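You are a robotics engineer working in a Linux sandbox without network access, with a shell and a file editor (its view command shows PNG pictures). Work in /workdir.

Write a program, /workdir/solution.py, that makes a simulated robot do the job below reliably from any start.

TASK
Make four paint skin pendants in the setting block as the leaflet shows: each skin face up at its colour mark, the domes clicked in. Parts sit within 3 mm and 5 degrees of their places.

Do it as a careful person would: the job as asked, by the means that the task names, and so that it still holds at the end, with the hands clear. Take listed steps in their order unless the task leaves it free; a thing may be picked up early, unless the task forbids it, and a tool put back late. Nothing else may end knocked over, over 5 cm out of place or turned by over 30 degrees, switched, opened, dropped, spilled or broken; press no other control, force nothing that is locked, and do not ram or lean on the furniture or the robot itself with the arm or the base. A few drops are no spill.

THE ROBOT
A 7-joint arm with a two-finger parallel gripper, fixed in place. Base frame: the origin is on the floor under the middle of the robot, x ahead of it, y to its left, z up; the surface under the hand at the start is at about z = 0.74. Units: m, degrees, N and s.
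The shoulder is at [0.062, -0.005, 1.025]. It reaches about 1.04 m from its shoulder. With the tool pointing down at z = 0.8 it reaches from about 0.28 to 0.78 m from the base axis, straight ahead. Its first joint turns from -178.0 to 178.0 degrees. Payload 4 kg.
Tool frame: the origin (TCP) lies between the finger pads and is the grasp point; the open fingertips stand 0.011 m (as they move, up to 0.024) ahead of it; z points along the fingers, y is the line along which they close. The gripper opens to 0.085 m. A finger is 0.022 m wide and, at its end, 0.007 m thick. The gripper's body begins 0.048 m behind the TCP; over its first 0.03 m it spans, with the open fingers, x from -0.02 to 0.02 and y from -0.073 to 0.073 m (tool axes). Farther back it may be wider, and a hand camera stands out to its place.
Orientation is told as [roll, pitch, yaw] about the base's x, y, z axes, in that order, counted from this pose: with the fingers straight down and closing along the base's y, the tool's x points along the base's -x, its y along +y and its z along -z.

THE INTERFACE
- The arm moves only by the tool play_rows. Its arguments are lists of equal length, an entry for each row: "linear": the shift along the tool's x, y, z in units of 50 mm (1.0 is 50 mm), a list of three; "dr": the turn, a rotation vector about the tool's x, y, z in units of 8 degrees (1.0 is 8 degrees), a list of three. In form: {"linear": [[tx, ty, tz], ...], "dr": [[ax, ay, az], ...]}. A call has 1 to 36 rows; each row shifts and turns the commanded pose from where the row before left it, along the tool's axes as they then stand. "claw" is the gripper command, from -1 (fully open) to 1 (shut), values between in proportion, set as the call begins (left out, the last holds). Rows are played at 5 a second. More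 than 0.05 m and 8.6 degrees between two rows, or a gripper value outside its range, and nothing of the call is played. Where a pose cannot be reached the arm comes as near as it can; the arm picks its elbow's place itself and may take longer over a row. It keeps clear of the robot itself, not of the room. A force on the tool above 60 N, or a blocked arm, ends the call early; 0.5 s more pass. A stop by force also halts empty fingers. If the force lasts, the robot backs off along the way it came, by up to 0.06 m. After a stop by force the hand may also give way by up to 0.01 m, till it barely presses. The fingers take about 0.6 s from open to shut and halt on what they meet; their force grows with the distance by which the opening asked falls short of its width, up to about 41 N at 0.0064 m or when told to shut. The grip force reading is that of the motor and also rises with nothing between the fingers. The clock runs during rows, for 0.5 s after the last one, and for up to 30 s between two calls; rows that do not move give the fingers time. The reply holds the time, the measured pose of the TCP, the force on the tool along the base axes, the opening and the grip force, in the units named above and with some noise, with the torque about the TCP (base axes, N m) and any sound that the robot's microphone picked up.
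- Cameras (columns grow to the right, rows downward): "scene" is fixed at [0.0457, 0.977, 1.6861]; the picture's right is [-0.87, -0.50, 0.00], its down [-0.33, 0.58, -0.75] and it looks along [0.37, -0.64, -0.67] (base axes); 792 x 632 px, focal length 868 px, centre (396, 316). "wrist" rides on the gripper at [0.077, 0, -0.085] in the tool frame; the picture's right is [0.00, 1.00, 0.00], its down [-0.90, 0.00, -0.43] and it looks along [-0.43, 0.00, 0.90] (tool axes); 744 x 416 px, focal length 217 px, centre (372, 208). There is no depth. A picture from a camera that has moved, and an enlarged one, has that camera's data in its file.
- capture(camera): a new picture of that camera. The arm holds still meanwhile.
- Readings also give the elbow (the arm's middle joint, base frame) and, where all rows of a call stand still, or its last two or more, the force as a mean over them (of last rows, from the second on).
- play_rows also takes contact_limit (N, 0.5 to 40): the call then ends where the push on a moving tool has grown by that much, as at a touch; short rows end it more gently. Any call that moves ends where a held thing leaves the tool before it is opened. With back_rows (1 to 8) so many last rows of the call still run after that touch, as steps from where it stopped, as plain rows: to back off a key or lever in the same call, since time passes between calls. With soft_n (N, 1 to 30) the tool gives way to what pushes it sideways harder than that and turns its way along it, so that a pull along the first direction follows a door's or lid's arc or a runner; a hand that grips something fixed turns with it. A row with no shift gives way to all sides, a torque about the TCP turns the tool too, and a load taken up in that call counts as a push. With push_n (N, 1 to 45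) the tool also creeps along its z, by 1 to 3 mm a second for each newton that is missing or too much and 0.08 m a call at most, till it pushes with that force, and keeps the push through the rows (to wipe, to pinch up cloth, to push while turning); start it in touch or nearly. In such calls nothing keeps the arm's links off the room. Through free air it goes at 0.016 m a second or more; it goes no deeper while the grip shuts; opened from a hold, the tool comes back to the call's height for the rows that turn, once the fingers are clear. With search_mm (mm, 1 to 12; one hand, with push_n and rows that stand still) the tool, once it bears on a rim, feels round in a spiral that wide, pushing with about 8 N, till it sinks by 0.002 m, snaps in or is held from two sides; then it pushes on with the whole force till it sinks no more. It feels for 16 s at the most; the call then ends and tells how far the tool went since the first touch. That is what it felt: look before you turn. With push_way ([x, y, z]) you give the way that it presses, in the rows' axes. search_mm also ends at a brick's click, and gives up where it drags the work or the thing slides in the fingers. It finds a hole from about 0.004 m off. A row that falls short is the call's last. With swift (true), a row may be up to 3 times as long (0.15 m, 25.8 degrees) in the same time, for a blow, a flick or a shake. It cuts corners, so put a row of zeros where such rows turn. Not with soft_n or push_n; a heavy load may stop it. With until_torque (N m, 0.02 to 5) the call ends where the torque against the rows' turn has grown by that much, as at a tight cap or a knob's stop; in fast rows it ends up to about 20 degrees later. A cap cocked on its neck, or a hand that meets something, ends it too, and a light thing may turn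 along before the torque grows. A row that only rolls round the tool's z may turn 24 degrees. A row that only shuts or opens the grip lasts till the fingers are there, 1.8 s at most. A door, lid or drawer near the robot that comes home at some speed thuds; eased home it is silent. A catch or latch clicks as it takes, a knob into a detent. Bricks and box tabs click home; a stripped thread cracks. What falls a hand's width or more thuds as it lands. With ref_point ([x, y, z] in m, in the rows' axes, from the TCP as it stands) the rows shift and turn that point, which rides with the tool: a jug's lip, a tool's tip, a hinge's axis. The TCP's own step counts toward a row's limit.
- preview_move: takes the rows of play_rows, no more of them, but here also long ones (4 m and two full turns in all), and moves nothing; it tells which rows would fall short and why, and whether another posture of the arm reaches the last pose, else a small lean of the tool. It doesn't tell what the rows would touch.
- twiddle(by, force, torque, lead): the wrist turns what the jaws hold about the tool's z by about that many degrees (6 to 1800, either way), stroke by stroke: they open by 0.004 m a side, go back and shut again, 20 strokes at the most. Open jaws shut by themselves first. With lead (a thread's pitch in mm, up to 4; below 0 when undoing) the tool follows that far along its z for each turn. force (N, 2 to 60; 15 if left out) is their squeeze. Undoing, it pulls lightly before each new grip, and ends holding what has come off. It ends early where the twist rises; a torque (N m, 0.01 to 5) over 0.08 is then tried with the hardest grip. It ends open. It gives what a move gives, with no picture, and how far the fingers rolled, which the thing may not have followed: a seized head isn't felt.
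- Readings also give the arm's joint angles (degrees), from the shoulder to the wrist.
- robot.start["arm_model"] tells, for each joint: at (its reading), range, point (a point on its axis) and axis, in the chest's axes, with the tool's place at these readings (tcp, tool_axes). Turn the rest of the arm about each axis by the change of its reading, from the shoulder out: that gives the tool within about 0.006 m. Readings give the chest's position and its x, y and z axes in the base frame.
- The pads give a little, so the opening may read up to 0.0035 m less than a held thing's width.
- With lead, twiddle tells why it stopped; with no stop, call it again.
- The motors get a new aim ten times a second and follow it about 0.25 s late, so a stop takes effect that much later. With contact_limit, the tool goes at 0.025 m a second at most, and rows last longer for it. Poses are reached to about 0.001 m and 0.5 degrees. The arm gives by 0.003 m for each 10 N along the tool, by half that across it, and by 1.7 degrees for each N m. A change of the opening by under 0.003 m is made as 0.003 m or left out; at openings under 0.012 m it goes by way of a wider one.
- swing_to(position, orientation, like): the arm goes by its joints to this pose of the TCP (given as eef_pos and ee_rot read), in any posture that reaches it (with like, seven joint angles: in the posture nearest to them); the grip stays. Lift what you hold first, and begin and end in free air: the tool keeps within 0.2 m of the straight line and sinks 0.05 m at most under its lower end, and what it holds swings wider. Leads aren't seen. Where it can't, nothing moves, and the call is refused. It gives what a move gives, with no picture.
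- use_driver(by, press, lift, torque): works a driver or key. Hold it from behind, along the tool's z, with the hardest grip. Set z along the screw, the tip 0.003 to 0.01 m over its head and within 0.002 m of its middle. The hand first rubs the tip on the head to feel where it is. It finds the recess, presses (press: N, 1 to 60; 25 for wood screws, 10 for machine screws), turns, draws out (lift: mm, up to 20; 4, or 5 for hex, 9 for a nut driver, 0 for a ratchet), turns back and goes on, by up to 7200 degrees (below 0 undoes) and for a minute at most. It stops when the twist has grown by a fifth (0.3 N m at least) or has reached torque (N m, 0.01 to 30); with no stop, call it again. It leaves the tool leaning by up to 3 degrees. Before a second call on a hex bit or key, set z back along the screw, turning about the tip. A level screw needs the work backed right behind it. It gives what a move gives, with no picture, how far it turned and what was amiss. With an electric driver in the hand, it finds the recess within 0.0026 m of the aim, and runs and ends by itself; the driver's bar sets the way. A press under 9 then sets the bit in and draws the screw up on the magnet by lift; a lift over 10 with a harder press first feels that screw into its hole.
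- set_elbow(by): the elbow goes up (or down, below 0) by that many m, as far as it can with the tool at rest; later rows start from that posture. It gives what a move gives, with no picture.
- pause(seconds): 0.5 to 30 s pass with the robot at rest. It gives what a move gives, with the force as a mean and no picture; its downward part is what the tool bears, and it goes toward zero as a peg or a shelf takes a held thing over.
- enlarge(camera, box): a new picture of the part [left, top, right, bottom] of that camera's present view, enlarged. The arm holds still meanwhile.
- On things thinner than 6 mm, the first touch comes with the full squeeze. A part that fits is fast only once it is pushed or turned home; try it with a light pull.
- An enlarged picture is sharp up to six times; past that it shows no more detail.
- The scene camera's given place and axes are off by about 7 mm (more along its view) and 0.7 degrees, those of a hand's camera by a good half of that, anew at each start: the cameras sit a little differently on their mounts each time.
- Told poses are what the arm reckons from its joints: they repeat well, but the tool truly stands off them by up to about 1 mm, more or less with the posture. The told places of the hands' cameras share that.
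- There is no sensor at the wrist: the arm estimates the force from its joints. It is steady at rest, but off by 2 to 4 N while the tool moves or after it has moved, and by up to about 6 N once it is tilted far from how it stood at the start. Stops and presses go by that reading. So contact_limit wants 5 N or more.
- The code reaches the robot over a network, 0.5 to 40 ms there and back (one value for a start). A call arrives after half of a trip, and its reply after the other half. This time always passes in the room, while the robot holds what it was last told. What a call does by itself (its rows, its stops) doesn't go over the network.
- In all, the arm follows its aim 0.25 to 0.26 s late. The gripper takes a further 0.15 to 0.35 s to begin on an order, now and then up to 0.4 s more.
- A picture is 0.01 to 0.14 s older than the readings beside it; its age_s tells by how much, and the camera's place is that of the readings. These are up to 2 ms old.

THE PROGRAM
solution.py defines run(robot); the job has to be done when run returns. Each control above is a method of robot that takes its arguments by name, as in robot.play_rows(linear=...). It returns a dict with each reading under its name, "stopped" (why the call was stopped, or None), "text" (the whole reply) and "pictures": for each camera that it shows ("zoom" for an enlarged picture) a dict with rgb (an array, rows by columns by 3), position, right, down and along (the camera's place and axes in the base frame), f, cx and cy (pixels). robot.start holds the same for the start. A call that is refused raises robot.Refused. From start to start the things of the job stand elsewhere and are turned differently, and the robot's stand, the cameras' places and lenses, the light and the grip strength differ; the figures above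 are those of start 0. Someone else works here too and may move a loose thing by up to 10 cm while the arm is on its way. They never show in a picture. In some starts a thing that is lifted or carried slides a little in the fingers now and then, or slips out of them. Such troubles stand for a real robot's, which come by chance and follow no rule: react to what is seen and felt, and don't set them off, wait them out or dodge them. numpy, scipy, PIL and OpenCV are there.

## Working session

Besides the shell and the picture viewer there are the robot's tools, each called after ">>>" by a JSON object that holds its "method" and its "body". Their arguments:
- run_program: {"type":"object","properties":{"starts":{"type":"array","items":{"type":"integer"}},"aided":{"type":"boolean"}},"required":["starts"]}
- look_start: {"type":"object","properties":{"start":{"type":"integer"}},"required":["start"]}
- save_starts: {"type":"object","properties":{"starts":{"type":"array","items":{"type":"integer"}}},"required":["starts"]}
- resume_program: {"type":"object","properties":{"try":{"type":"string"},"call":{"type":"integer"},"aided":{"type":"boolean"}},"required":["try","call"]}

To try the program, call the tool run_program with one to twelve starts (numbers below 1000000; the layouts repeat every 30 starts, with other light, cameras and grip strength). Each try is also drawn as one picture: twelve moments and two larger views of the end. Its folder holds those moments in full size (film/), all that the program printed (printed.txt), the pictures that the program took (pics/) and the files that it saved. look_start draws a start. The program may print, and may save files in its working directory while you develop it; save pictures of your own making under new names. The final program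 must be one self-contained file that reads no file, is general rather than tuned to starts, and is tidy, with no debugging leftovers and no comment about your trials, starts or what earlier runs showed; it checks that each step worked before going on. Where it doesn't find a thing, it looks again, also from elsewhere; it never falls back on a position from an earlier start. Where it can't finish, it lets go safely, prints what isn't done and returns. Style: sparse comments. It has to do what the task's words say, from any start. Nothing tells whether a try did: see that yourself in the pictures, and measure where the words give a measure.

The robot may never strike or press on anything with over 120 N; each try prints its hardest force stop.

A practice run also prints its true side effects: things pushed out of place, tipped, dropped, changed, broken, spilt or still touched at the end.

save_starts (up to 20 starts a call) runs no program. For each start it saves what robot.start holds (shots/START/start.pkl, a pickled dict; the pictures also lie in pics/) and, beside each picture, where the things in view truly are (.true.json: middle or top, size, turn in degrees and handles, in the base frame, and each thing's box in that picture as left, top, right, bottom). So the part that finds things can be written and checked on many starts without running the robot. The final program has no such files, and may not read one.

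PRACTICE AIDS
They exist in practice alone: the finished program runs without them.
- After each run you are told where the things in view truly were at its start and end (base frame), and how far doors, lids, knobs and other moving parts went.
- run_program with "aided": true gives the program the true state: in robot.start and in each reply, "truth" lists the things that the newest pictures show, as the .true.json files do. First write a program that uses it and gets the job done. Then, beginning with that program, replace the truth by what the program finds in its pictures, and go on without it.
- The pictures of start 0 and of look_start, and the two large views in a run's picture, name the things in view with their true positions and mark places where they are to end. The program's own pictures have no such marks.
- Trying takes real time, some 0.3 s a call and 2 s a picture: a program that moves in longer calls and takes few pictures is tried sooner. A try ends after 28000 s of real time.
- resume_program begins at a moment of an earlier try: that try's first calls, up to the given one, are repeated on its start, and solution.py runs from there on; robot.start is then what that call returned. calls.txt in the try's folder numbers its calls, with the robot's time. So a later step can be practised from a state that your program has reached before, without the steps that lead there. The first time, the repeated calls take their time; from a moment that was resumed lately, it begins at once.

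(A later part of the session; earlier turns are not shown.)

```bash
cd /workdir/dev; cat src/d_models.py src/e_parts.py src/f_table.py
```

```text
NEST_PITCH, NEST_Y, MARK_Y = 57.6 * MM, 7 * MM, -30.7 * MM
RING_IN, RING_OUT, RING_HEIGHT = 18.65 * MM, 22.33 * MM, 2.5 * MM
MARK_SIZE = np.array([26.05, 14.12]) * MM
BLOCK_SIZE = np.array([250, 90]) * MM
NEST_X = (np.arange(4) - 1.5) * NEST_PITCH


def finger_edges(gap):
    """Points and tangents of the fingertips' outline, in the tool frame."""
    along = np.linspace(0, 1, 8)[:, None]
    lines = np.array([[(10.5, 5.5, -1.6), (10.5, 1.5, -1.6)], [(6, -0.3, 0), (-6, -0.3, 0)],
                      [(11, 6.5, -8), (11, 6.5, -4)]]) * MM + (0, gap / 2, tip_ahead(gap))
    lines = np.concatenate([lines, lines[:, ::-1] * (1, -1, 1)])
    points = np.vstack([a + along * (b - a) for a, b in lines])
    return points, np.repeat(unit(lines[:, 1] - lines[:, 0]), len(along), 0)


def finger_outline(view):
    points, tangents = finger_edges(view.gap)
    uv, normal = view.trace(view.tool_pos + points @ view.tool_rot.T, tangents @ view.tool_rot.T)
    return uv, normal, -np.ones(len(uv)), np.ones(len(uv))


def rough_mount(view):
    """The camera's shift on its mount, to a millimetre, from where the dark fingers show."""
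    points, tangents = finger_edges(view.gap)
    normal = finger_outline(view)[1]
    span = np.arange(-12, 12.1, 0.75) * MM
    shifts = np.stack(np.meshgrid(span, span, span[::2]), -1).reshape(-1, 3) @ CAMERA_AXES.T
    uv = view.project(view.tool_pos + (points[::2] - shifts[:, None]) @ view.tool_rot.T)
    grey = np.log(view.smooth.mean(2) + 10)
    contrast = sample(grey, uv + 4 * normal[::2]) - sample(grey, uv - 4 * normal[::2])
    return np.r_[shifts[np.minimum(contrast, 0.4).sum(1).argmax()], 0, 0, 0]


def block_outline(pose, view, empty=(True,) * 4):
    """The colour marks and those edges of the rings that hide their own sides."""
    origin, rot = pose[:3], turn_z(pose[3])
    eye = (view.told_eye - origin) @ rot
    angles = np.arange(120, 421, 10.0)
    radial, around = towards(angles), towards(angles + 90)
    along = np.linspace(-0.4, 0.4, 7)[:, None]
    points, tangents, signs, weights = [], [], [], []
    for i, x in enumerate(NEST_X):
        centre = np.array([x, NEST_Y, RING_HEIGHT])
        far = radial @ unit(at_height(centre - eye, 0))
        for radius, way in ((RING_OUT, 1), (RING_IN, -1)):
            points.append(centre + radius * radial)
            tangents.append(way * around)
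            signs.append(np.ones(len(angles)))
            weights.append((way * far > 0.1) * float(empty[i]))
        for k in range(4):
            out, side = towards(90.0 * k), towards(90.0 * k + 90)
            points.append((x, MARK_Y, 0) + MARK_SIZE[k % 2] / 2 * out + along * MARK_SIZE[1 - k % 2] * side)
            tangents.append(np.tile(side, (len(along), 1)))
            signs.append(np.zeros(len(along)))
            weights.append(np.ones(len(along)))
    uv, normal = view.trace(origin + np.vstack(points) @ rot.T, np.vstack(tangents) @ rot.T)
    return uv, normal, np.concatenate(signs), np.concatenate(weights) * view.clear_of_hand(uv)


def fit_mount(finger_views, block_view, block):
    """The camera's error on its mount: the fingers give its place, the level block its tilt."""
    views = finger_views + [block_view]
    mount = rough_mount(finger_views[0])

    def outline(x, view):
        view.set_mount(x[:6])
        return block_outline(x[6:], view) if view is block_view else finger_outline(view)

    block_view.set_mount(mount)
    block = fit_edges([block_view], block_outline, block, [4 * MM] * 3 + [2], (24, 16, 10, 6))[0]
    spread = [MM] * 3 + [0.007] * 3 + [2 * MM] * 3 + [1]
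    x = fit_edges(views, outline, np.r_[mount, block], spread, (10, 8, 5, 3, 2))[0]
    shares = [fit_edges([view], outline, x, np.full(10, 1e-7), (2,))[1] for view in views]
    return x[:6], x[6:], min(shares)


class Kind:
    """A round part, in mm: a wall, and on it a cap, or a rim with edges at the given radii."""

    def __init__(self, name, radius, wall, cap=0.0, rings=()):
        self.name, self.radius, self.wall, self.cap = name, radius * MM, wall * MM, cap * MM
        self.height = self.wall + self.cap
        self.rings = np.multiply(rings, MM)

    def outline(self, base, axis, view, count=60):
        """Pixels, normals, signs and weights of the rings, or of the silhouette and the wall's top edge.
        Base and axis may hold many poses."""
        base, axis = base[..., None, :], axis[..., None, :]
        angles = (np.arange(count)[:, None] + 0.5) * 2 * np.pi / count
        first = unit(np.cross(view.axes[:, 0], axis))
        radial = np.cos(angles) * first + np.sin(angles) * np.cross(axis, first)
        sight = view.eye - base - self.wall / 2 * axis - self.radius * radial
        near, above = (radial * sight).sum(-1, keepdims=True), (axis * sight).sum(-1, keepdims=True)
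        if len(self.rings):
            curves = [radius * radial + self.wall * axis for radius in self.rings]
            weights = [1.0 * (above > 0)] * len(curves)
        else:
            bulge = unit(np.concatenate([self.radius * np.abs(above), -self.cap * near * np.sign(above)], -1))
            shoulder = self.radius * bulge[..., :1] * radial + (self.wall + self.cap * bulge[..., 1:]) * axis
            curves = [np.where(near * above < 0, shoulder, self.radius * radial), self.radius * radial + self.wall * axis]
            weights = [np.ones_like(near), 1.0 * (near > 0.1 * np.abs(above))]
        tangents = np.concatenate([np.cross(axis, radial)] * len(curves), -2)
        uv, normal = view.trace(base + np.concatenate(curves, -2), tangents)
        return uv, normal, np.zeros(uv.shape[-2]), np.concatenate(weights, -2)[..., 0] * view.clear_of_hand(uv)


def axis_of(lean):
    """The unit axis whose horizontal angles from the vertical are these two, in radians."""
    angle = np.maximum(np.linalg.norm(lean, axis=-1, keepdims=True), 1e-9)
    return np.concatenate([np.sin(angle) * lean / angle, np.cos(angle)], -1)


TRAY = Kind("tray", 17.85, 8.3, rings=(17.55, 16.46))
SKIN = Kind("skin", 14.65, 2.2)
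DOME = Kind("dome", 15.24, 7.4, cap=4.3)
KINDS = (TRAY, SKIN, DOME)
TOPS = np.array([0, 9.5, 9.5, 19]) * MM
LOOP_AT, LOOP_Z, LOOP_RADII = 21.43 * MM, 1.8 * MM, (5.04 * MM, 2.7 * MM)
GRID = 0.5 * MM
BINS = 12


def blurred(image, sigma):
    return cv2.GaussianBlur(image, (0, 0), sigma)


def edge_field(view, middle, count, slack):
    """A plan, and for each edge direction a map of where it has a sharp edge, however faint."""
    fine = view.from_above(middle, 2 * count, GRID / 2)
    soft = blurred(fine.smooth, 3)
    gx, gy, sx, sy = (cv2.Sobel(image, -1, k, 1 - k) for image in (fine.smooth - soft, soft) for k in (1, 0))
    terms = np.dstack([(gx * gx - gy * gy).sum(2), 2 * (gx * gy).sum(2), (gx * gx + gy * gy).sum(2),
                       (sx * sx + sy * sy).sum(2)])
    terms = cv2.resize(blurred(terms, 1), (count, count), interpolation=cv2.INTER_AREA)
    plan = view.from_above(middle, count, GRID)
    valid = cv2.erode(plan.valid, np.ones((5, 5), np.uint8)) > 0
    grain = np.percentile(terms[valid, 2], 30) if valid.any() else 1.0
    scale = valid / (terms[..., 2] + 0.3 * terms[..., 3] + 4 * grain + 1)
    field = [np.maximum(scale * (terms[..., 0] * np.cos(a) + terms[..., 1] * np.sin(a)), 0) ** 2
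             for a in np.arange(BINS) * 2 * np.pi / BINS]
    return plan, np.array([blurred(f.astype(np.float32), slack / GRID) for f in field])


def match(views, middle, span, guesses, slack):
    """Slides each guess (kind, heights, axes) about within span of the middle. For each it gives the
    best score at every place of the grid, and the index of the pose that scored it."""
    side = 2 * int(span / GRID) + 1
    count = side + 139
    fields = [edge_field(view, middle, count, slack) for view in views]
    for kind, heights, axes in guesses:
        bases = at_height(middle, 0) + heights[:, None] * UP
        total = np.zeros((len(bases), side, side), np.float32)
        for plan, field in fields:
            windows = np.lib.stride_tricks.sliding_window_view(field, (side, side), (1, 2))
            uv, normal, _, weight = kind.outline(bases, axes, plan, 36)
            corner = np.clip(uv.astype(int) - side // 2, 0, count - side)
            way = np.round(np.arctan2(normal[..., 1], normal[..., 0]) * BINS / np.pi).astype(int) % BINS
            for i, used in enumerate(weight > 0):
                score = windows[way[i, used], corner[i, used, 1], corner[i, used, 0]].sum(0) / max(used.sum(), 20)
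                total[i] += cv2.dilate(score, np.ones((3, 3), np.uint8)) / len(views)
        yield total.max(0), total.argmax(0)


def grid_point(middle, side, row, column):
    return middle + GRID * np.array([column - side // 2, side // 2 - row, 0])


def axes_round(tilts, step=6):
    """Axes at these tilts from the vertical, in all directions, about a step of degrees apart."""
    counts = [int(360 * np.sin(np.radians(tilt)) / step) + 1 for tilt in tilts]
    return np.vstack([axis_of(np.radians(tilt) * towards(np.arange(count) * 360.0 / count)[:, :2])
                      for tilt, count in zip(tilts, counts)])


def round_things(view, middle, count):
    """Places of whatever has sharp edges all round it at about a part's radius."""
    field = edge_field(view, middle, count, 0.6 * MM)[1]
    disc = cv2.getStructuringElement(cv2.MORPH_ELLIPSE, (13, 13))
    field = np.pad([cv2.dilate(np.minimum(f / 0.3, 1), disc) for f in field], ((0, 0), (30, 30), (30, 30)))
    score = np.zeros((count, count), np.float32)
    for k in range(2 * BINS):
        u, v = np.round(30 + 30 * towards(180.0 * k / BINS)[:2]).astype(int)
        score += field[k % BINS, v:v + count, u:u + count] / (2 * BINS)
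    score = blurred(score, 3)
    peaks = np.nonzero((score == ndimage.maximum_filter(score, 45)) & (score > 0.7))
    return [grid_point(middle, count, r, c) for r, c in zip(*peaks)]


def face_colour(view, centre, axis, radius=11 * MM):
    spread = np.vstack([r * towards(np.arange(0, 360, 12.0)) for r in np.linspace(0.3, 1, 6) * radius])
    return chroma(sample(view.smooth, view.project(centre + spread @ turn(lean_of(axis)).T)).mean(0))


def find_loop(tray, views):
    """The direction of a tray's loop, or None where it does not show."""
    upright = turn(lean_of(tray.axis))
    angles = np.tile(np.arange(0, 360, 15.0), 2)
    radii = np.repeat(LOOP_RADII, len(angles) // 2)[:, None]

    def outline(x, view):
        local = LOOP_AT * towards(x)[..., None, :] + radii * towards(angles) + LOOP_Z * UP
        eye = (view.eye - tray.base) @ upright
        over_rim = local + (eye - local) * (TRAY.wall - LOOP_Z) / max(eye[2] - LOOP_Z, MM)
        clear = np.minimum(*(np.linalg.norm(p[..., :2], axis=-1) for p in (local, over_rim))) > 18.5 * MM
        uv, normal = view.trace(tray.base + local @ upright.T, towards(angles + 90) @ upright.T)
        return uv, normal, np.zeros(len(angles)), 1.0 * (clear & view.clear_of_hand(uv) & view.inside(uv))

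    ways, score, count = np.arange(0, 360.0), 0, 12
    for view in views:
        uv, normal, _, weight = outline(ways, view)
        across = 0.4 * MM * view.f / np.linalg.norm(tray.base - view.eye) * normal
        step = np.abs(sample(view.smooth, uv + across) - sample(view.smooth, uv - across)).max(-1)
        score, count = score + (weight * step / (step + 15)).sum(1), count + weight.sum(1)
    x, share = fit_edges(views, lambda x, view: outline(x[0], view), [ways[(score / count).argmax()]], [2], (6, 4, 3))
    return upright @ towards(x[0]) if (score / count).max() > 0.25 else None


class Part:
    """A part as last seen. A tray's pointer is the direction of its loop."""

    def __init__(self, kind, base, axis, score=1.0):
        self.kind, self.base, self.axis, self.score = kind, base, axis, score
        self.share, self.pointer, self.colour = 0.0, None, 0j

    def moved(self, rot, shift):
        part = copy.copy(self)
        part.base, part.axis = rot @ self.base + shift, rot @ self.axis
        part.pointer = None if self.pointer is None else rot @ self.pointer
        return part

    def merit(self):
        return self.score * self.share

    def is_there(self):
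        return self.score > 0.33 and self.share > 0.5

    def top(self):
        return self.base[2] + self.kind.height + self.kind.radius * np.hypot(*self.axis[:2])

    def read_face(self, views):
        """Finds a tray's loop or a skin's colour."""
        if self.kind is TRAY:
            self.pointer = find_loop(self, views)
        if self.kind is SKIN:
            self.colour = max((face_colour(view, self.base, self.axis) for view in views), key=abs)
        return self

    def refine(self, views, spread=(MM, MM, MM, 0.05, 0.05), reach=0.9 * MM):
        """Fits the pose to the edges; each view may stand a little off its told place."""
        upright = turn(lean_of(self.axis))

        def outline(x, view):
            k = 5 + 2 * views.index(view)
            return self.kind.outline(x[:3] + view.axes[:, :2] @ x[k:k + 2], upright @ axis_of(x[3:5]), view)

        offsets = np.zeros(2 * len(views))
        spread = np.r_[spread, offsets + (0.1 * MM if len(views) > 1 else 1e-7)]
        pixels = reach * views[0].f / np.linalg.norm(self.base - views[0].eye)
        reaches = np.round(np.geomspace(max(pixels, 2), 2, 5))
        x, self.share = fit_edges(views, outline, np.r_[self.base, 0, 0, offsets], spread, reaches, 1.0)
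        self.base, self.axis = x[:3], upright @ axis_of(x[3:5])
        return self

    def polished(self, views, spread=(MM, MM, MM, 0.05, 0.05), tries=12):
        """The best of several fits that start a little apart."""
        noise = np.random.default_rng(0).normal(0, 0.8, (tries, 5)) * spread
        best = copy.copy(self).refine(views, spread)
        for jolt in noise:
            if best.share > 0.85:
                break
            trial = copy.copy(best)
            trial.base, trial.axis = best.base + jolt[:3], turn(lean_of(best.axis)) @ axis_of(jolt[3:])
            best = max(best, trial.refine(views, spread), key=lambda part: part.share)
        return best


def best_matches(views, middle, span, guesses, slack=0.5 * MM):
    parts = []
    for (kind, heights, axes), (score, pose) in zip(guesses, match(views, middle, span, guesses, slack)):
        row, column = np.unravel_index(blurred(score, 0.7).argmax(), score.shape)
        base = at_height(grid_point(middle, len(score), row, column), heights[pose[row, column]])
        parts.append(Part(kind, base, axes[pose[row, column]], score[row, column]))
    return parts


def resting_guess(kind, levels, floors, tilts=range(8, 49, 8)):
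    """Poses of a part that lies level at one of the levels, or leans with its low edge on one of the floors."""
    axes = axes_round(tilts, 8)
    propped = np.add.outer(floors, kind.radius * np.hypot(axes[:, 0], axes[:, 1])).ravel()
    return kind, np.r_[levels, propped], np.vstack([UP] * len(levels) + [axes] * len(floors))


def locate(part, views, span, rises=(0,), axes=None):
    """The best pose within span of where the part is thought to be, raised and tipped as given."""
    spread = [MM, MM, MM if len(rises) > 1 else 0.1 * MM] + [0.003 if axes is None else 0.04] * 2
    axes = part.axis[None] if axes is None else axes
    guess = part.kind, part.base[2] + np.repeat(rises, len(axes)), np.tile(axes, (len(rises), 1))
    seen = best_matches(views, part.base + part.kind.wall * UP, span, [guess], 0.3 * MM)[0].polished(views, spread)
    seen.pointer, seen.colour = part.pointer, part.colour
    return seen


def chroma(rgb):
    """Colour as a complex number: its angle is the hue, its size the saturation."""
    return rgb @ np.exp(2j * np.pi * np.arange(3) / 3) / (rgb.max(-1) + 15)


def disc(diameter):
    return cv2.getStructuringElement(cv2.MORPH_ELLIPSE, (diameter, diameter))


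class Overview:
    """Wide pictures as one plan of the table, with colours told against that of the bare top."""
    COUNT, STEP = 700, 2 * MM

    def __init__(self, views, middle):
        rows, columns = np.mgrid[:self.COUNT, :self.COUNT] + 0.5
        self.middle = middle
        self.points = middle + self.STEP * np.dstack([columns - self.COUNT / 2, self.COUNT / 2 - rows, 0 * rows])
        self.rgb, nearest = np.zeros(self.points.shape, np.float32), np.full(rows.shape, np.inf)
        for view in views:
            plan = view.from_above(middle, self.COUNT, self.STEP)
            distance = np.linalg.norm((self.points - view.eye)[..., :2], axis=2)
            better = (plan.valid > 0) & plan.clear_of_hand(np.dstack([columns, rows])) & (distance < nearest)
            self.rgb[better], nearest[better] = plan.rgb[better], distance[better]
        self.seen = np.isfinite(nearest)
        near = self.rgb[nearest < 0.3]
        self.top_colour = np.median(near[near[:, 0] >= np.percentile(near[:, 0], 35)], axis=0) + 1
        self.shade = self.rgb / self.top_colour
        self.dark = np.clip((0.8 - self.shade[..., 0]) / 0.15, 0, 1) * self.seen
        self.level = self.shade.mean(2)
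        self.bare = (np.ptp(self.shade, axis=2) < 0.13 * self.level) & (np.abs(self.level - 0.9) < 0.4)

    def read(self, image, points):
        return sample(image, self.COUNT / 2 + (points - self.middle)[..., :2] * (1, -1) / self.STEP)

    def on_table(self, slab):
        """Whether bare top lies round the slab, as it does not round the leaflet's drawings."""
        band = self.seen & (np.abs(slab.outside(self.points) - 25 * MM) < 10 * MM)
        return self.bare[band].sum() > 0.35 * band.sum()

    def block_guesses(self):
        """Poses at which four colour marks lie in a row on a dark block, best first."""
        vivid = np.minimum(np.ptp(self.rgb, axis=2) / self.top_colour.max(), 0.6)
        grey = self.dark * np.clip(1.5 - 4 * vivid, 0, 1)
        spots = blurred(vivid, 2.5) * blurred(self.dark, 8)
        spots = self.points[(spots == ndimage.maximum_filter(spots, 13)) & (spots > 0.08)]
        marks = np.array([(x + dx, MARK_Y, 0) for x in NEST_X for dx in (-5 * MM, 5 * MM)])
        bare = np.array([(x, y, 0) for x in np.arange(-2, 3) * NEST_PITCH for y in (MARK_Y, -12 * MM, 33 * MM)])
        guesses = []
        for a in spots:
            for b in spots[np.abs(np.linalg.norm(spots - a, axis=1) - 3 * NEST_PITCH) < 12 * MM]:
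                rot = turn_z(heading(b - a))
                origin = (a + b) / 2 - rot[:, 1] * MARK_Y
                colourful = np.sort(self.read(vivid, origin + marks @ rot.T))[:4].mean()
                black = self.read(grey, origin + bare @ rot.T).mean()
                guesses.append((colourful * black ** 3, np.r_[origin, heading(b - a)]))
        guesses.sort(key=lambda guess: -guess[0])
        return [pose for score, pose in guesses[:3] if score > 0.17 and self.on_table(Slab(pose[:3], pose[3], BLOCK_SIZE))]

    def boards(self, block):
        dark = (self.shade[..., 0] < 0.65) & (np.abs(chroma(self.rgb)) < 0.25) & self.seen
        dark &= block.outside(self.points) > 6 * MM
        labels = ndimage.label(cv2.morphologyEx(dark.astype(np.uint8), cv2.MORPH_OPEN, disc(7)))[0]
        areas = np.bincount(labels.ravel()) * self.STEP ** 2
        boards = []
        for label in np.nonzero((areas > 0.012) & (areas < 0.05))[0]:
            points = self.points[ndimage.binary_fill_holes(labels == label)]
            board = max((slab_round(points, yaw, self.STEP) for yaw in np.arange(0, 90.0)),
                        key=lambda slab: 2 * (slab.outside(points) < 0).sum() - slab.size.prod() / self.STEP ** 2)
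            if board.size.min() > 0.11 and board.size.max() < 0.3 and self.on_table(board):
                boards.append(board)
        return boards

    def free_top(self, slabs):
        """A map of the free top, which ends at the leaflet, a cloth or the table's edge."""
        free = cv2.morphologyEx(self.bare.astype(np.uint8), cv2.MORPH_OPEN, disc(5))
        for slab in slabs:
            free |= slab.outside(self.points) < 10 * MM
        free |= np.linalg.norm(self.points[..., :2], axis=2) < NEAR_ZONE
        labels = ndimage.label(cv2.morphologyEx(free, cv2.MORPH_CLOSE, disc(31)))[0]
        return labels == labels[self.COUNT // 2, self.COUNT // 2]

    def leaflet_foot(self, free):
        """The outward normal of the line along the leaflet's foot, and that line's distance from the robot."""
        paper = (self.points[ndimage.binary_opening(~free & (self.level > 0.7), iterations=3)] - self.middle)[:, :2]
        distance = np.linalg.norm(paper, axis=1)
        if not len(paper):
            return NO_FENCE
        normal = towards(heading(paper[distance < distance.min() + 15 * MM].mean(0)))
        return normal, normal @ self.middle + distance.min()


class Slab:
    """A rectangle on the table with a level top: a board or the block."""

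    def __init__(self, centre, yaw, size):
        self.centre, self.yaw, self.size = centre, yaw, np.asarray(size)

    def outside(self, points):
        """How far the points lie outside of it; below 0 within."""
        return (np.abs(((points - self.centre) @ turn_z(self.yaw))[..., :2]) - self.size / 2).max(-1)


def slab_round(points, yaw, step):
    """The board of this yaw round the points, without their narrow spurs."""
    ends = []
    for values in (points @ turn_z(yaw))[:, :2].T:
        counts, edges = np.histogram(values, np.arange(values.min() - step, values.max() + 2 * step, step))
        counts = ndimage.uniform_filter1d(counts, 3)
        wide = np.nonzero(counts > 0.35 * counts.max())[0]
        ends.append((edges[wide[0]], edges[wide[-1] + 1]))
    return Slab(turn_z(yaw) @ np.r_[np.mean(ends, 1), BOARD_Z], yaw, np.ptp(ends, axis=1))
```

```bash
cd /workdir/dev; cat src/g_eyes.py src/h_bench.py
```

```text
class Eyes:
    """The wrist camera."""

    def __init__(self, arm):
        picture = arm.robot.start["pictures"]["wrist"]
        self.arm, self.f = arm, picture["f"]
        self.centre, self.size = np.array([picture["cx"], picture["cy"]]), np.array(picture["rgb"].shape[1::-1])
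        self.mount = np.zeros(6)

    def stand(self, spot, height, out=0.0, side=0.0, lean=0.0):
        """Puts the camera at this height over the table, so far outward and leftward of the spot."""
        outward = towards(self.arm.bearing(spot))
        pose = self.arm.camera_pose(at_height(spot, TABLE_Z + height) + out * outward + side * np.cross(UP, outward), lean)
        self.arm.set_opening(FULL_OPEN)
        if pose is not None:
            self.arm.travel(*pose)

    def look(self, points):
        """An enlarged picture that frames the points."""
        arm = self.arm
        arm.rest()
        local = ((points - arm.pos) @ arm.rot - CAMERA_AT - self.mount[:3]) @ CAMERA_AXES @ turn(self.mount[3:])
        uv = self.centre + self.f * local[:, :2] / np.maximum(local[:, 2:], MM)
        low, high = np.clip(uv.min(0), 0, self.size), np.clip(uv.max(0), 0, self.size)
        size = self.size * max(((high - low) / self.size).max(), 1 / 6)
        corner = np.clip((low + high - size) / 2, 0, self.size - size)
        box = np.round(np.r_[corner, corner + size]).astype(int).tolist()
        return View(arm.robot.enlarge(camera="wrist", box=box)["pictures"]["zoom"], arm.pos, arm.gap, self.mount)

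    def look_at(self, part, margin):
        return self.look(ring_round(part.base, part.kind.radius + margin))

    def overhead(self, bearing, radius):
        arm = self.arm
        self.stand(arm.shoulder + radius * towards(bearing), 0.39, lean=16)
        arm.rest()
        return View(arm.robot.capture(camera="wrist")["pictures"]["wrist"], arm.pos, arm.gap, self.mount)

    def finger_views(self, bearing):
        """Pictures of the fingertips against the table, at two openings."""
        arm = self.arm
        p = at_height(arm.shoulder + 0.45 * towards(bearing), TABLE_Z + 0.12)
        arm.travel(p, arm.attitude(p))
        views = []
        for opening in (40 * MM, FULL_OPEN):
            arm.set_opening(opening)
            frame = np.vstack([finger_edges(opening + 20 * MM)[0] + (x * MM, 0, 0) for x in (-15, 15)])
            views.insert(0, self.look(arm.pos + frame @ arm.rot.T))
        return views

    def view_from(self, standpoint, spot):
        self.stand(spot, *standpoint)
        return self.look(ring_round(spot, 31 * MM))

    def identify(self, spot, floors):
        """What lies at this spot, seen from three sides; None if it is no part."""
        spot = at_height(spot, max(*floors, BOARD_Z))
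        views = [self.view_from(STANDPOINTS[0], spot)]
        found = [p for p in round_things(views[0], spot + 8 * MM * UP, 160) if apart(p, spot) < 18 * MM]
        if not found:
            return None
        middle = min(found, key=lambda p: apart(p, spot))
        views += [self.view_from(standpoint, middle - 8 * MM * UP) for standpoint in STANDPOINTS[1:]]
        levels, floors = np.arange(min(floors), spot[2] + 14 * MM, 2.9 * MM), np.r_[floors, min(floors) + 3 * MM]
        parts = best_matches(views, middle, 12 * MM, [resting_guess(kind, levels, floors) for kind in KINDS])
        best = max(part.score for part in parts)
        parts = [part.polished(views) for part in parts if part.score > max(0.25, 0.8 * best)]
        best = max(parts, key=Part.merit, default=None)
        return best.read_face(views) if best and best.share > 0.55 else None


class Bench:
    """What is known of the things on the table, and the search for them."""

    def __init__(self, eyes):
        self.eyes, self.arm = eyes, eyes.arm
        self.block, self.boards, self.hues = None, [], None
        self.filled = [0] * 4
        self.parts, self.spots, self.doubts, self.posts = [], [], [], []
        self.map = self.free = None
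        self.unsearched = np.zeros((0, 3))

    def nest(self, i):
        return self.block.centre + turn_z(self.block.yaw) @ (NEST_X[i], NEST_Y, 0)

    def loop_way(self):
        return towards(self.block.yaw + 90)

    def block_pose(self):
        return np.r_[self.block.centre, self.block.yaw]

    def set_block(self, pose):
        self.block = Slab(pose[:3], pose[3], BLOCK_SIZE)

    def fit_block(self, view, pose, reach, held=None):
        """Draws the block onto a picture; tells whether it is there."""
        def outline(pose, view):
            uv, normal, sign, weight = block_outline(pose, view, np.equal(self.filled, 0))
            if held:
                hull = cv2.convexHull(view.project(ring_round(held.base, held.kind.radius + 9 * MM)).astype(np.float32))
                weight = weight * [cv2.pointPolygonTest(hull, tuple(p), False) < 0 for p in uv]
            return uv, normal, sign, weight

        pose, share = fit_edges([view], outline, pose, [reach] * 3 + [reach / 2 / MM], (18, 12, 7, 4, 2, 2))
        if share > 0.55:
            self.set_block(pose)
        return share > 0.55

    def see_block(self, i, held=None):
        """Measures the block anew round nest i, from where the hand stands."""
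        view = self.eyes.look(ring_round(self.nest(i) - 8 * MM * self.loop_way(), 50 * MM))
        return self.fit_block(view, self.block_pose(), 1.5 * MM, held)

    def block_view(self, pose):
        """A picture of the whole block from above."""
        self.eyes.stand(pose[:3], 0.235, 0.01)
        frame = [ring_round(pose[:3] + turn_z(pose[3]) @ (x, -5 * MM, 0), 45 * MM) for x in NEST_X[[0, 3]]]
        return self.eyes.look(np.vstack(frame))

    def find_block(self):
        first = self.arm.bearing(self.arm.pos if self.block is None else self.block.centre)
        for turned, radius in ((0, 0.58), (-25, 0.58), (25, 0.58), (0, 0.48), (-55, 0.55), (55, 0.55), (0, 0.66),
                               (-90, 0.55), (90, 0.55)):
            view = self.eyes.overhead(np.clip(first + turned, -150, 150), radius)
            for pose in Overview([view], at_height(view.eye, BLOCK_Z)).block_guesses():
                view = self.block_view(pose)
                closer = Overview([view], pose[:3]).block_guesses()
                if self.fit_block(view, closer[0] if closer else pose, 4 * MM):
                    return
        raise Trouble("the setting block is not to be seen")

    def calibrate(self):
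        """Learns how the camera sits on its mount, and the marks' colours."""
        for turned in (0, -20, 20):
            fingers = self.eyes.finger_views(self.arm.bearing(self.block.centre) + turned)
            view = self.block_view(self.block_pose())
            mount, pose, share = fit_mount(fingers, view, self.block_pose())
            if share > 0.35 and abs(pose[2] - BLOCK_Z) < 3 * MM:
                self.eyes.mount = mount
                self.set_block(pose)
                marks = [self.nest(i) + (MARK_Y - NEST_Y) * self.loop_way() for i in range(4)]
                self.hues = np.array([face_colour(view, mark, UP, 5 * MM) for mark in marks])
                return
            self.find_block()
        raise Trouble("the camera cannot be squared with the fingers")

    def survey(self):
        """Maps the table and notes the round things on and by the boards."""
        bearing = self.arm.bearing(self.block.centre)
        views = [self.eyes.overhead(bearing + turned, radius) for turned, radius in ((-25, 0.58), (0, 0.58), (22, 0.66))]
        self.map = Overview(views, at_height(self.block.centre, BOARD_Z - 2 * MM))
        self.boards = self.map.boards(self.block)
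        free = self.map.free_top(self.boards + [self.block])
        self.arm.fence = self.map.leaflet_foot(free)
        self.free = cv2.dilate(free.astype(np.float32), disc(15))
        for board in self.boards:
            self.search_round([board.centre])
            self.unsearched = self.unsearched[board.outside(self.unsearched) < 20 * MM]
            while len(self.unsearched):
                self.search_on()
        self.search_round([self.block.centre] + [board.centre for board in self.boards])

    def on_free_top(self, points):
        return self.map.read(self.free, points) > 0.5

    def places(self):
        """A grid over the free top within reach."""
        points = self.map.points[::8, ::8].reshape(-1, 3)
        reach = np.linalg.norm((points - self.arm.shoulder)[:, :2], axis=1)
        return points[self.on_free_top(points) & (reach > 0.3) & (reach < 0.92)]

    def search_round(self, way):
        """Starts a new search that spreads out from these points."""
        points = self.places()
        distance = np.min([np.linalg.norm((points - p)[:, :2], axis=1) for p in way], axis=0)
        self.unsearched = points[np.argsort(distance)][:np.count_nonzero(distance < 0.45)]

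    def search_on(self):
        """Takes a picture of the next patch and notes the round things in it."""
        first = self.unsearched[0]
        patch = self.unsearched[np.linalg.norm(self.unsearched - first, axis=1) < 0.07]
        middle = at_height(patch.mean(0), TABLE_Z + 16 * MM)
        self.eyes.stand(middle, 0.27, -0.02)
        view = self.eyes.look(ring_round(middle, 0.07))
        uv = view.project(self.unsearched[:, None] + ring_round(np.zeros(3), 27 * MM))
        shown = (view.inside(uv) & view.clear_of_hand(uv)).all(1)
        shown[0] |= not shown.any() or apart(middle, first) < 10 * MM
        self.unsearched = self.unsearched[~shown]
        for spot in round_things(view, middle, 560):
            known = self.spots + [part.base for part in self.parts] + [self.nest(i) for i in range(4)]
            if all(apart(spot, p) > 14 * MM for p in known) and self.on_free_top(spot[None])[0]:
                self.spots.append(spot)

    def examine(self, spot):
        """Identifies what lies at the spot and puts it on record."""
        part = self.eyes.identify(spot, np.unique(np.r_[TABLE_Z, self.floor(ring_round(spot, 15 * MM))]))
        self.doubts = [other for other in self.doubts if apart(other, spot) > 14 * MM] + ([] if part else [spot])
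        if part and not any(count and apart(part.base, self.nest(i)) < 4 * MM for i, count in enumerate(self.filled)):
            self.parts = [other for other in self.parts if apart(other.base, part.base) > 10 * MM] + [part]
            if tilt_of(part.axis) < 2.5:
                rests = [z for z in (TABLE_Z, BOARD_Z, BLOCK_Z) if abs(z - part.base[2]) < 2.2 * MM]
                part.base, part.axis = at_height(part.base, rests[0] if rests else part.base[2]), UP
                if part.kind is SKIN and not rests:
                    self.posts.append(part.base)

    def look_for(self, way):
        """Looks for a part that was lost somewhere along this way."""
        count = len(self.parts)
        self.search_round(way)
        for _ in range(8):
            if len(self.parts) > count or not len(self.unsearched):
                return
            known = len(self.spots)
            self.search_on()
            while len(self.spots) > known:
                self.examine(self.spots.pop())

    def mark_of(self, colour):
        """The number of the mark that has this colour, or None."""
        off = np.abs(np.angle(self.hues * np.conj(colour), deg=True))
        return int(off.argmin()) if abs(colour) > 0.17 and off.min() < 35 else None

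    def find(self, kind, i):
        """A loose part of this kind for nest i."""
        while True:
            for part in sorted(self.parts, key=lambda part: apart(part.base, self.nest(i))):
                if part.kind is kind and (kind is not SKIN or self.mark_of(part.colour) == i):
                    return part
            if self.spots:
                self.spots.sort(key=lambda spot: -apart(spot, self.arm.pos))
                self.examine(self.spots.pop())
            elif len(self.unsearched):
                self.search_on()
            else:
                self.spots = self.doubts + [part.base for part in self.parts]
                self.spots += [self.nest(k) for k in range(4) if not self.filled[k]]
                self.parts, self.doubts = [], []
                self.survey()
                raise Missing(f"no {kind.name} is to be found")

    def forget(self, part):
        self.parts = [other for other in self.parts if other is not part]

    def floor(self, points):
        """The height of the table, board or block under each point."""
        height = np.full(points.shape[:-1], TABLE_Z)
        for slab in self.boards + [self.block]:
            height = np.where(slab.outside(points) < 4 * MM, np.maximum(height, slab.centre[2]), height)
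        return height

    def heights(self, points, without=None):
        """The height of whatever lies under each point, but for one part."""
        height = self.floor(points)
        rounds = [(part.base, part.kind.radius + 3 * MM, part.top()) for part in self.parts if part is not without]
        loops = [part.base + LOOP_AT * part.pointer for part in self.parts if part.kind is TRAY and part.pointer is not None]
        rounds += [(loop, 7 * MM, loop[2] + 2.5 * MM) for loop in loops]
        rounds += [(spot, 24 * MM, TABLE_Z + 25 * MM) for spot in self.spots]
        rounds += [(post, 11 * MM, post[2]) for post in self.posts]
        for i, count in enumerate(self.filled):
            rounds.append((self.nest(i), RING_OUT, BLOCK_Z + RING_HEIGHT))
            if not (without and without.kind is TRAY and apart(without.base, self.nest(i)) < 5 * MM):
                rounds.append((self.nest(i), TRAY.radius + MM, BLOCK_Z + TOPS[count]))
        for centre, radius, top in rounds:
            near = np.linalg.norm((points - centre)[..., :2], axis=-1) < radius
            height = np.where(near, np.maximum(height, top), height)
        return height

    def free_place(self, kind):
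        """The nearest level place with room for the fingers: a post for a skin, else a board if possible."""
        taken = self.spots + self.doubts + [part.base for part in self.parts]
        posts = [post for post in self.posts if all(apart(post, p) > 30 * MM for p in taken)]
        if kind is SKIN and posts:
            return min(posts, key=lambda post: apart(post, self.arm.pos))
        points = self.places()
        reach = np.linalg.norm((points - self.arm.shoulder)[:, :2], axis=1)
        clear = (self.block.outside(points) > 45 * MM) & (points @ self.arm.fence[0] < self.arm.fence[1] - 80 * MM)
        points = points[(reach > 0.42) & (reach < 0.66) & clear]
        height = self.heights(points)
        inner = self.heights(points[:, None] + ring_round(np.zeros(3), 28 * MM))
        outer = self.heights(points[:, None] + ring_round(np.zeros(3), 40 * MM))
        unfit = (np.abs(inner - height[:, None]).max(1) > MM) | (outer.max(1) > height + MM)
        for p in taken + self.posts:
            unfit |= np.linalg.norm((points - p)[:, :2], axis=1) < 55 * MM
        cost = np.linalg.norm((points - self.arm.pos)[:, :2], axis=1) + 0.25 * (height < BOARD_Z - MM) + 10 * unfit
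        return at_height(points[cost.argmin()], height[cost.argmin()])
```

```bash
cd /workdir/dev; cat src/i_hand.py src/j_job.py
```

```text
GRIP_HEIGHT = {TRAY: 4.2 * MM, SKIN: -2 * MM, DOME: 3.4 * MM}
HIGHEST_GRIP = {TRAY: 6.2 * MM, SKIN: 0.8 * MM, DOME: 5.2 * MM}
FINGER_ROOM = 11 * MM
SQUEEZE = 3.5 * MM


def finger_points(opening):
    """Points on the fingers' ends and outer sides, in the tool frame."""
    return np.array([(x * MM, side * (opening / 2 + out * MM), tip_ahead(opening) - back * MM)
                     for x in np.linspace(-11, 11, 5) for side in (-1, 1)
                     for out, back in ((0, 0), (7.5, 0), (11, 10), (16, 22))])


def levelling(part, pointer):
    """The turn that lays the part level with its pointer this way."""
    level = turn(-lean_of(part.axis))
    return turn_z(heading(pointer) - heading(level @ part.pointer)) @ level


class Hand:
    """Picks parts up and sets them down. The held part is kept in the tool frame."""

    def __init__(self, bench):
        self.bench, self.eyes, self.arm = bench, bench.eyes, bench.arm
        self.held = None
        self.chance = np.random.default_rng(0)

    def plan_grip(self, part, nest, whim):
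        """The best tool pose across the part. A slanted grip costs a second one, from a level place."""
        arm, kind = self.arm, part.kind
        upright, width = turn(lean_of(part.axis)), 2 * kind.radius
        fingers = np.vstack([finger_points(width + FINGER_ROOM), finger_points(width)])
        options = []
        for way in np.arange(0, 360, 7.5):
            across, fancy = upright @ towards(way), whim * self.chance.random()
            for slant in (0, -8, 8, -16, 16, -24, 24, -32, 32, -40, 40):
                along = turn(across * np.radians(slant)) @ -part.axis
                rot = np.c_[np.cross(across, along), across, along]
                lean = tilt_of(-along)
                cost = fancy + (lean / 20) ** 2 + abs(arm.spin_of(part.base, rot)) / 300 + (slant != 0) * 3 + abs(slant) / 30
                if part.pointer is not None and not slant:
                    cost += 6 * (not arm.reaches(nest + 0.03 * UP, levelling(part, self.bench.loop_way()) @ rot))
                    cost += 2 * (part.pointer @ across) ** 2 + 0.7 * (part.pointer @ rot[:, 0] < 0)
                if lean < 38:
                    options.append((cost, rot))
        best = (np.inf, None)
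        for cost, rot in sorted(options, key=lambda option: option[0]):
            if cost >= best[0]:
                break
            for shift in (0, -5 * MM, 5 * MM):
                p = part.base + GRIP_HEIGHT[kind] * part.axis + shift * rot[:, 0] - tip_ahead(width) * rot[:, 2]
                if not (arm.reaches(p, rot) and arm.reaches(p - 0.03 * rot[:, 2], rot)):
                    continue
                points = p + fingers @ rot.T
                gap = 0.1 * MM if kind is SKIN else 0.8 * MM
                rise = max((self.bench.heights(points, part) + gap - points[:, 2]).max() / part.axis[2], 0)
                excess = max(GRIP_HEIGHT[kind] + rise - HIGHEST_GRIP[kind], 0)
                total = cost + (rise + 5 * excess + 0.1 * abs(shift) + arm.crowding(p, rot) / 4) / MM
                if total < best[0]:
                    best = (total, (p + (rise - excess) * part.axis, rot))
        if best[1] is None:
            raise Trouble(f"a {kind.name} lies out of reach")
        return best[1]

    def holds(self):
        return self.held is not None and abs(self.arm.gap - 2 * self.held.kind.radius) < 0.65 * SQUEEZE

    def in_world(self):
        return self.held.moved(self.arm.rot, self.arm.pos)

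    def in_tool(self, part):
        return part.moved(self.arm.rot.T, -self.arm.rot.T @ self.arm.pos)

    def grip(self, part, nest, whim):
        """Looks at the part once more from close by, and shuts the fingers on it."""
        arm, kind = self.arm, part.kind
        p, rot = self.plan_grip(part, nest, whim)
        along = rot[:, 2]
        arm.set_opening(2 * kind.radius + FINGER_ROOM)
        if not arm.travel(p - 0.028 * along, rot):
            raise Trouble(f"the hand cannot get over a {kind.name}")
        self.bench.forget(part)
        seen = locate(part, [self.eyes.look_at(part, 11 * MM)], 5 * MM)
        if not seen.is_there():
            raise Lost(f"a {kind.name} is no longer where it was", [part.base])
        p = p + (seen.base - part.base) * (1, 1, 0)
        lies_flat = kind is SKIN and not any(apart(post, part.base) < 8 * MM for post in self.bench.posts)
        arm.move(p - 14 * MM * along)
        if arm.feel(p - arm.aim - lies_flat * 2 * MM * along, 2 * MM):
            arm.move(arm.pos - 0.8 * MM * along)
        elif lies_flat:
            arm.land()
        if (p - arm.pos) @ along < 4 * MM:
            arm.set_opening(2 * kind.radius - SQUEEZE)
            self.held = self.in_tool(seen)
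            self.held.base[1] = 0
        if not self.holds():
            self.let_go(2 * kind.radius + FINGER_ROOM)
            raise Lost(f"the fingers missed a {kind.name}", [part.base])

    def pick(self, part, nest, whim):
        self.grip(part, nest, whim)
        arm, rot = self.arm, self.arm.aim_rot
        clear = arm.aim - 8 * MM * rot[:, 2]
        high = at_height(clear, TRAVEL_Z)
        self.carry([(clear, rot), (high, rot), (high - arm.crowding(high, rot) * arm.fence[0], rot)], 0.015)
        self.check_held()

    def check_grip(self, since):
        if not self.holds():
            name, self.held = self.held.kind.name, None
            raise Lost(f"a {name} slipped from the fingers", np.linspace(since, self.arm.pos, 5))

    def carry(self, poses, step=0.03):
        since = self.arm.pos
        arrived = self.arm.follow(poses, step)
        self.check_grip(since)
        if not arrived:
            raise Trouble("the hand cannot get there")

    def check_held(self):
        """Measures how the part sits between the fingers. The greater a slide, the more clearly it has to show."""
        arm = self.arm
        for _ in range(3):
            arm.rest()
            self.check_grip(arm.pos)
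            part = self.in_world()
            views = [self.eyes.look_at(part, 11 * MM)]
            kept = locate(part, views, 1.5 * MM)
            swings = turn(np.radians(np.arange(-42, 43, 3))[:, None] * arm.rot[:, 1])
            slid = locate(part, views, 8 * MM, np.arange(-4, 2) * MM, swings @ part.axis)
            change = np.linalg.norm(slid.base - part.base) / (20 * MM) + 0.6 * np.linalg.norm(slid.axis - part.axis)
            seen = slid if slid.merit() > (1.15 + change) * kept.merit() else kept
            if seen.is_there():
                self.held = self.in_tool(seen.read_face(views))
                return
            self.carry([(arm.aim + 12 * MM * (UP + arm.aim_rot[:, 1]), arm.aim_rot)])
        raise Trouble(f"a {part.kind.name} cannot be made out in the fingers")

    def pose_for(self, place, pointer=None):
        """The tool pose that has the held part level at the place."""
        arm, part, across = self.arm, self.in_world(), self.bench.loop_way()
        if pointer is not None and part.pointer is not None:
            rots = [levelling(part, pointer) @ arm.rot]
        else:
            level = turn(-lean_of(part.axis)) @ arm.rot
            rots = [turn_z(heading(across) - heading(level[:, 1]) + angle) @ level for angle in np.arange(0, 360, 15.0)]

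        def cost(rot):
            p = place - rot @ self.held.base
            turning = abs(arm.spin_of(p, rot) - arm.spin_of(arm.pos, arm.rot))
            return (100 * (not arm.reaches(at_height(p, TRAVEL_Z), rot)) + arm.crowding(p, rot) / (4 * MM)
                    + turning / 90 + 2 * abs(rot[:, 1] @ across))

        rot = min(rots, key=cost)
        return place - rot @ self.held.base, rot

    def let_go(self, opening):
        arm = self.arm
        arm.set_opening(opening)
        self.held = None
        clear = arm.aim - 15 * MM * arm.aim_rot[:, 2]
        arm.follow([(clear, arm.aim_rot), (at_height(clear, TRAVEL_Z), arm.aim_rot)], 0.01)

    def set_aside(self):
        """Lays the held part down on a free, level place."""
        arm, kind = self.arm, self.held.kind
        place = self.bench.free_place(kind)
        p, rot = self.pose_for(place)
        height = max(arm.aim[2], TRAVEL_Z)
        since = arm.pos
        arm.follow([(at_height(arm.aim, height), arm.aim_rot), (at_height(p, height), rot), (p + 18 * MM * UP, rot)], 0.03)
        self.check_grip(since)
        arm.feel((p[2] - 12 * MM - arm.aim[2]) * UP, 1.5 * MM)
        self.let_go(2 * kind.radius + FINGER_ROOM)
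        self.bench.examine(place)


STEPS = ("tray", "skin", "dome", "click", "last look")
SEAT = {TRAY: 0.0, SKIN: 3.2 * MM, DOME: 6.0 * MM}
DOME_TOP = 12.8 * MM
LANE = 62 * MM
TRIES = 10


class Job:
    def __init__(self, robot):
        self.arm = Arm(robot)
        self.eyes = Eyes(self.arm)
        self.bench = Bench(self.eyes)
        self.hand = Hand(self.bench)
        self.stage = [0] * 4
        self.failures = np.zeros((4, len(STEPS)), int)

    def fall_back(self, i, stage):
        self.stage[i] = self.bench.filled[i] = stage

    def fetch(self, kind, i):
        """Gets a part for nest i squarely into the hand."""
        bench, hand = self.bench, self.hand
        for _ in range(4):
            if not hand.held:
                hand.pick(bench.find(kind, i), bench.nest(i), self.failures[i, self.stage[i]])
            p, rot = hand.pose_for(bench.nest(i), bench.loop_way())
            known = {TRAY: hand.held.pointer is not None, SKIN: bench.mark_of(hand.held.colour) == i, DOME: True}[kind]
            if known and tilt_of(-rot[:, 2]) < 8 and abs(self.arm.spin_of(p, rot)) < MAX_SPIN + 8:
                return
            hand.set_aside()
        raise Trouble(f"no square grip on a {kind.name}")

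    def bring(self, i):
        """Carries the part round the other nests to where the camera has nest i in full view. Gives its seat."""
        arm, bench, hand, kind = self.arm, self.bench, self.hand, self.hand.held.kind
        nest, across = bench.nest(i), bench.loop_way()
        p, rot = hand.pose_for(nest, across)
        way = [(arm.aim, arm.aim_rot)]
        if apart(arm.aim, nest) > LANE:
            aside = (arm.aim - nest) @ across
            lane = np.copysign(LANE, aside)
            way = [(arm.aim + (lane - aside) * across, arm.aim_rot)] * int(abs(aside) < LANE) + [(nest + lane * across, rot)]
        hand.carry([(at_height(p, TRAVEL_Z), rot) for p, rot in way + [(p - 0.04 * rot[:, 0], rot)]])
        if not bench.see_block(i, hand.in_world()):
            hand.set_aside()
            bench.find_block()
            raise Trouble("the block was not where it had been")
        tray = Part(TRAY, bench.nest(i), UP)
        if kind is not TRAY:
            tray = locate(tray, [self.eyes.look_at(tray, 10 * MM)], 3 * MM)
            if not tray.is_there():
                hand.set_aside()
                self.settle(i)
                raise Trouble("the tray was not to be made out")
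        hand.check_held()
        return tray.base + SEAT[kind] * UP

    def insert(self, i):
        """Lowers the held part onto its seat; it lifts and tries again if it comes down high or off centre."""
        arm, bench, hand, kind = self.arm, self.bench, self.hand, self.hand.held.kind
        brink = RING_HEIGHT if kind is TRAY else TOPS[1] - SEAT[kind]
        seat, shift = self.bring(i), np.zeros(3)
        for attempt in range(5):
            p, rot = hand.pose_for(seat + shift + (brink + 4 * MM) * UP, bench.loop_way())
            hover = 10 * MM if apart(arm.aim, p) > 5 * MM else 0
            hand.carry([(p + hover * UP, rot)], 0.02)
            arm.feel(-(hover + 13 * MM) * UP)
            arm.rest()
            hand.check_grip(arm.pos)
            miss = hand.in_world().base - seat
            centred = np.hypot(*miss[:2]) < 0.7 * MM
            if miss[2] < brink + 6 * MM and centred if kind is SKIN else miss[2] < 0.6 * brink:
                hand.let_go(2 * kind.radius + 7 * MM)
                return
            if kind is TRAY and miss[2] > brink + 4 * MM:
                bench.spots.append(seat)
                raise Trouble("something lies in the nest")
            shift = 0.7 * MM * towards(137.0 * attempt) if centred else shift - 0.5 * at_height(miss, 0)
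            if attempt == 1 and kind is not SKIN:
                seat, shift = self.bring(i), np.zeros(3)
        raise Trouble(f"the {kind.name} does not go in")

    def review(self, i):
        """Looks at nest i from three sides. Gives its tray and the pictures."""
        bench, eyes = self.bench, self.eyes
        eyes.stand(bench.nest(i), *STANDPOINTS[0])
        if not bench.see_block(i):
            bench.find_block()
        views = [eyes.view_from(standpoint, bench.nest(i)) for standpoint in STANDPOINTS]
        if bench.filled[i] == 3:
            tray = locate(Part(TRAY, bench.nest(i), UP), views, 9 * MM)
            if not tray.is_there():
                raise Trouble("the pendant is not to be made out")
        else:
            tray = locate(Part(TRAY, bench.nest(i), UP), views, 9 * MM, np.arange(3) * 1.5 * MM, axes_round((0, 5, 10)))
            if not tray.is_there():
                self.fall_back(i, 0)
                raise Lost("the tray is not in its nest", [bench.nest(i)])
        return tray.read_face(views), views

    def askew(self, kind, tray, views):
        """The skin or dome if it has caught on the tray's rim."""
        seat = tray.base + SEAT[kind] * UP
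        guess = resting_guess(kind, [seat[2], tray.base[2] + TOPS[1]], [seat[2]], (6, 12, 18))
        part = best_matches(views, tray.base + TOPS[1] * UP, 16 * MM, [guess], 0.3 * MM)[0].polished(views)
        off = apart(part.base, seat) > 3 * MM or (tilt_of(part.axis) > 5 and part.base[2] > seat[2] + MM)
        return part.read_face(views) if off and part.is_there() else None

    def drag(self, skin, tray):
        """Draws a skin off the rim into its tray with the shut fingertips."""
        arm = self.arm
        p = skin.base + tip_ahead(0) * UP
        arm.set_opening(0)
        arm.travel(p + 12 * MM * UP, arm.attitude(p))
        arm.feel(-16 * MM * UP)
        arm.move(at_height(tray.base, arm.aim[2]), step=MM, push_n=5)
        arm.rest()
        arm.move(at_height(arm.aim, TRAVEL_Z), step=0.01)

    def straighten(self, tray):
        """Turns a tray where it lies till its loop points the right way."""
        hand = self.hand
        hand.grip(tray, tray.base, 0)
        self.arm.move(*hand.pose_for(hand.in_world().base, self.bench.loop_way()))
        hand.let_go(2 * TRAY.radius + 7 * MM)

    def settle(self, i):
        """Checks the tray and the skin in nest i, and puts right what sits askew."""
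        bench = self.bench
        for _ in range(4):
            tray, views = self.review(i)
            nest, count = bench.nest(i), bench.filled[i]
            skin = count == 2 and self.askew(SKIN, tray, views)
            if skin and bench.mark_of(skin.colour) == i:
                self.drag(skin, tray)
                continue
            colours = sorted((face_colour(view, tray.base + TRAY.wall * UP, UP, 8 * MM) for view in views), key=abs)
            if bench.mark_of(colours[1]) == i:
                bench.filled[i] = max(count, 2)
            elif count == 2:
                self.fall_back(i, 1)
                raise Lost("the skin is not in its tray", [nest])
            if tray.pointer is None or apart(tray.base, nest) > 2.8 * MM or tilt_of(tray.axis) > 2.6:
                if count < 3:
                    self.fall_back(i, 0)
                    bench.parts.append(tray)
                raise Trouble("the tray sits askew")
            if abs(wrap(heading(tray.pointer) - heading(bench.loop_way()))) < (2.5 if count == 1 else 3.5):
                return
            self.straighten(tray)
        raise Trouble("a part stays askew")

    def set_part(self, i):
        kind = KINDS[self.stage[i]]
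        if self.bench.filled[i] == self.stage[i]:
            self.fetch(kind, i)
            try:
                self.insert(i)
            except Lost as lost:
                if apart(lost.way[-1], self.bench.nest(i)) > 20 * MM:
                    raise
            self.bench.filled[i] += 1
        if kind is not DOME:
            self.settle(i)

    def click(self, i):
        """Feels whether the dome lies in its tray, and presses it with the shut fingers till it snaps in."""
        arm, bench = self.arm, self.bench
        nest = bench.nest(i)
        touch = nest + (SEAT[DOME] + DOME_TOP + tip_ahead(0)) * UP
        arm.set_opening(0)
        arm.travel(touch + 10 * MM * UP, arm.aim_rot if apart(arm.aim, nest) < 10 * MM else arm.attitude(nest))
        arm.rest()
        touched, clicked = arm.feel(-14 * MM * UP), False
        seated = touched and arm.pos[2] < touch[2] + (2 + self.failures[i, 3]) * MM
        while seated and not clicked and arm.force[2] < 35 and arm.aim[2] > touch[2] - 18 * MM:
            arm.move(arm.aim - 2 * MM * UP)
            clicked = "heard" in arm.text
        arm.follow([(touch + 8 * MM * UP, arm.aim_rot)], 0.005)
        arm.move(at_height(arm.aim, TRAVEL_Z))
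        if clicked:
            return
        dome = self.askew(DOME, *self.review(i))
        if dome:
            self.fall_back(i, 2)
            bench.parts.append(dome)
            raise Trouble("the dome sits askew")
        if not touched:
            self.fall_back(i, 2)
            raise Lost("the dome is not in its tray", [nest])
        raise Trouble("the dome did not click")

    def take_step(self, i):
        stage = self.stage[i]
        try:
            (self.set_part, self.set_part, self.set_part, self.click, self.settle)[stage](i)
            self.stage[i] += 1
        except (Trouble, self.arm.robot.Refused) as trouble:
            print(f"Pendant {i + 1}, {STEPS[stage]}: {trouble}.")
            self.failures[i, stage] += 4 if isinstance(trouble, Missing) else 1
            self.recover(trouble)

    def recover(self, trouble):
        """Empties the hand, and looks for what has gone astray."""
        try:
            if self.hand.held:
                self.hand.set_aside()
        except Lost as lost:
            trouble = lost
        if isinstance(trouble, Lost):
            self.bench.look_for(trouble.way)

    def work(self):
        self.bench.find_block()
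        self.bench.calibrate()
        self.bench.survey()
        while True:
            due = [i for i, stage in enumerate(self.stage) if stage < len(STEPS) and self.failures[i, stage] < TRIES]
            if not due:
                return
            self.take_step(min(due, key=lambda i: (0, 1, 3, 2, 4)[self.stage[i]]))

    def finish(self):
        """Lets go of what is still held, lifts the hand clear and tells what is not done."""
        try:
            if self.hand.held:
                self.hand.set_aside()
            self.arm.move(at_height(self.arm.aim, TABLE_Z + 0.15))
        finally:
            for i, stage in enumerate(self.stage):
                if stage < len(STEPS):
                    print(f"Not done: pendant {i + 1} lacks", ", ".join(STEPS[stage:]))


def run(robot):
    job = Job(robot)
    for phase in (job.work, job.finish):
        try:
            phase()
        except Exception as error:
            print(f"Stopped: {error}")
```

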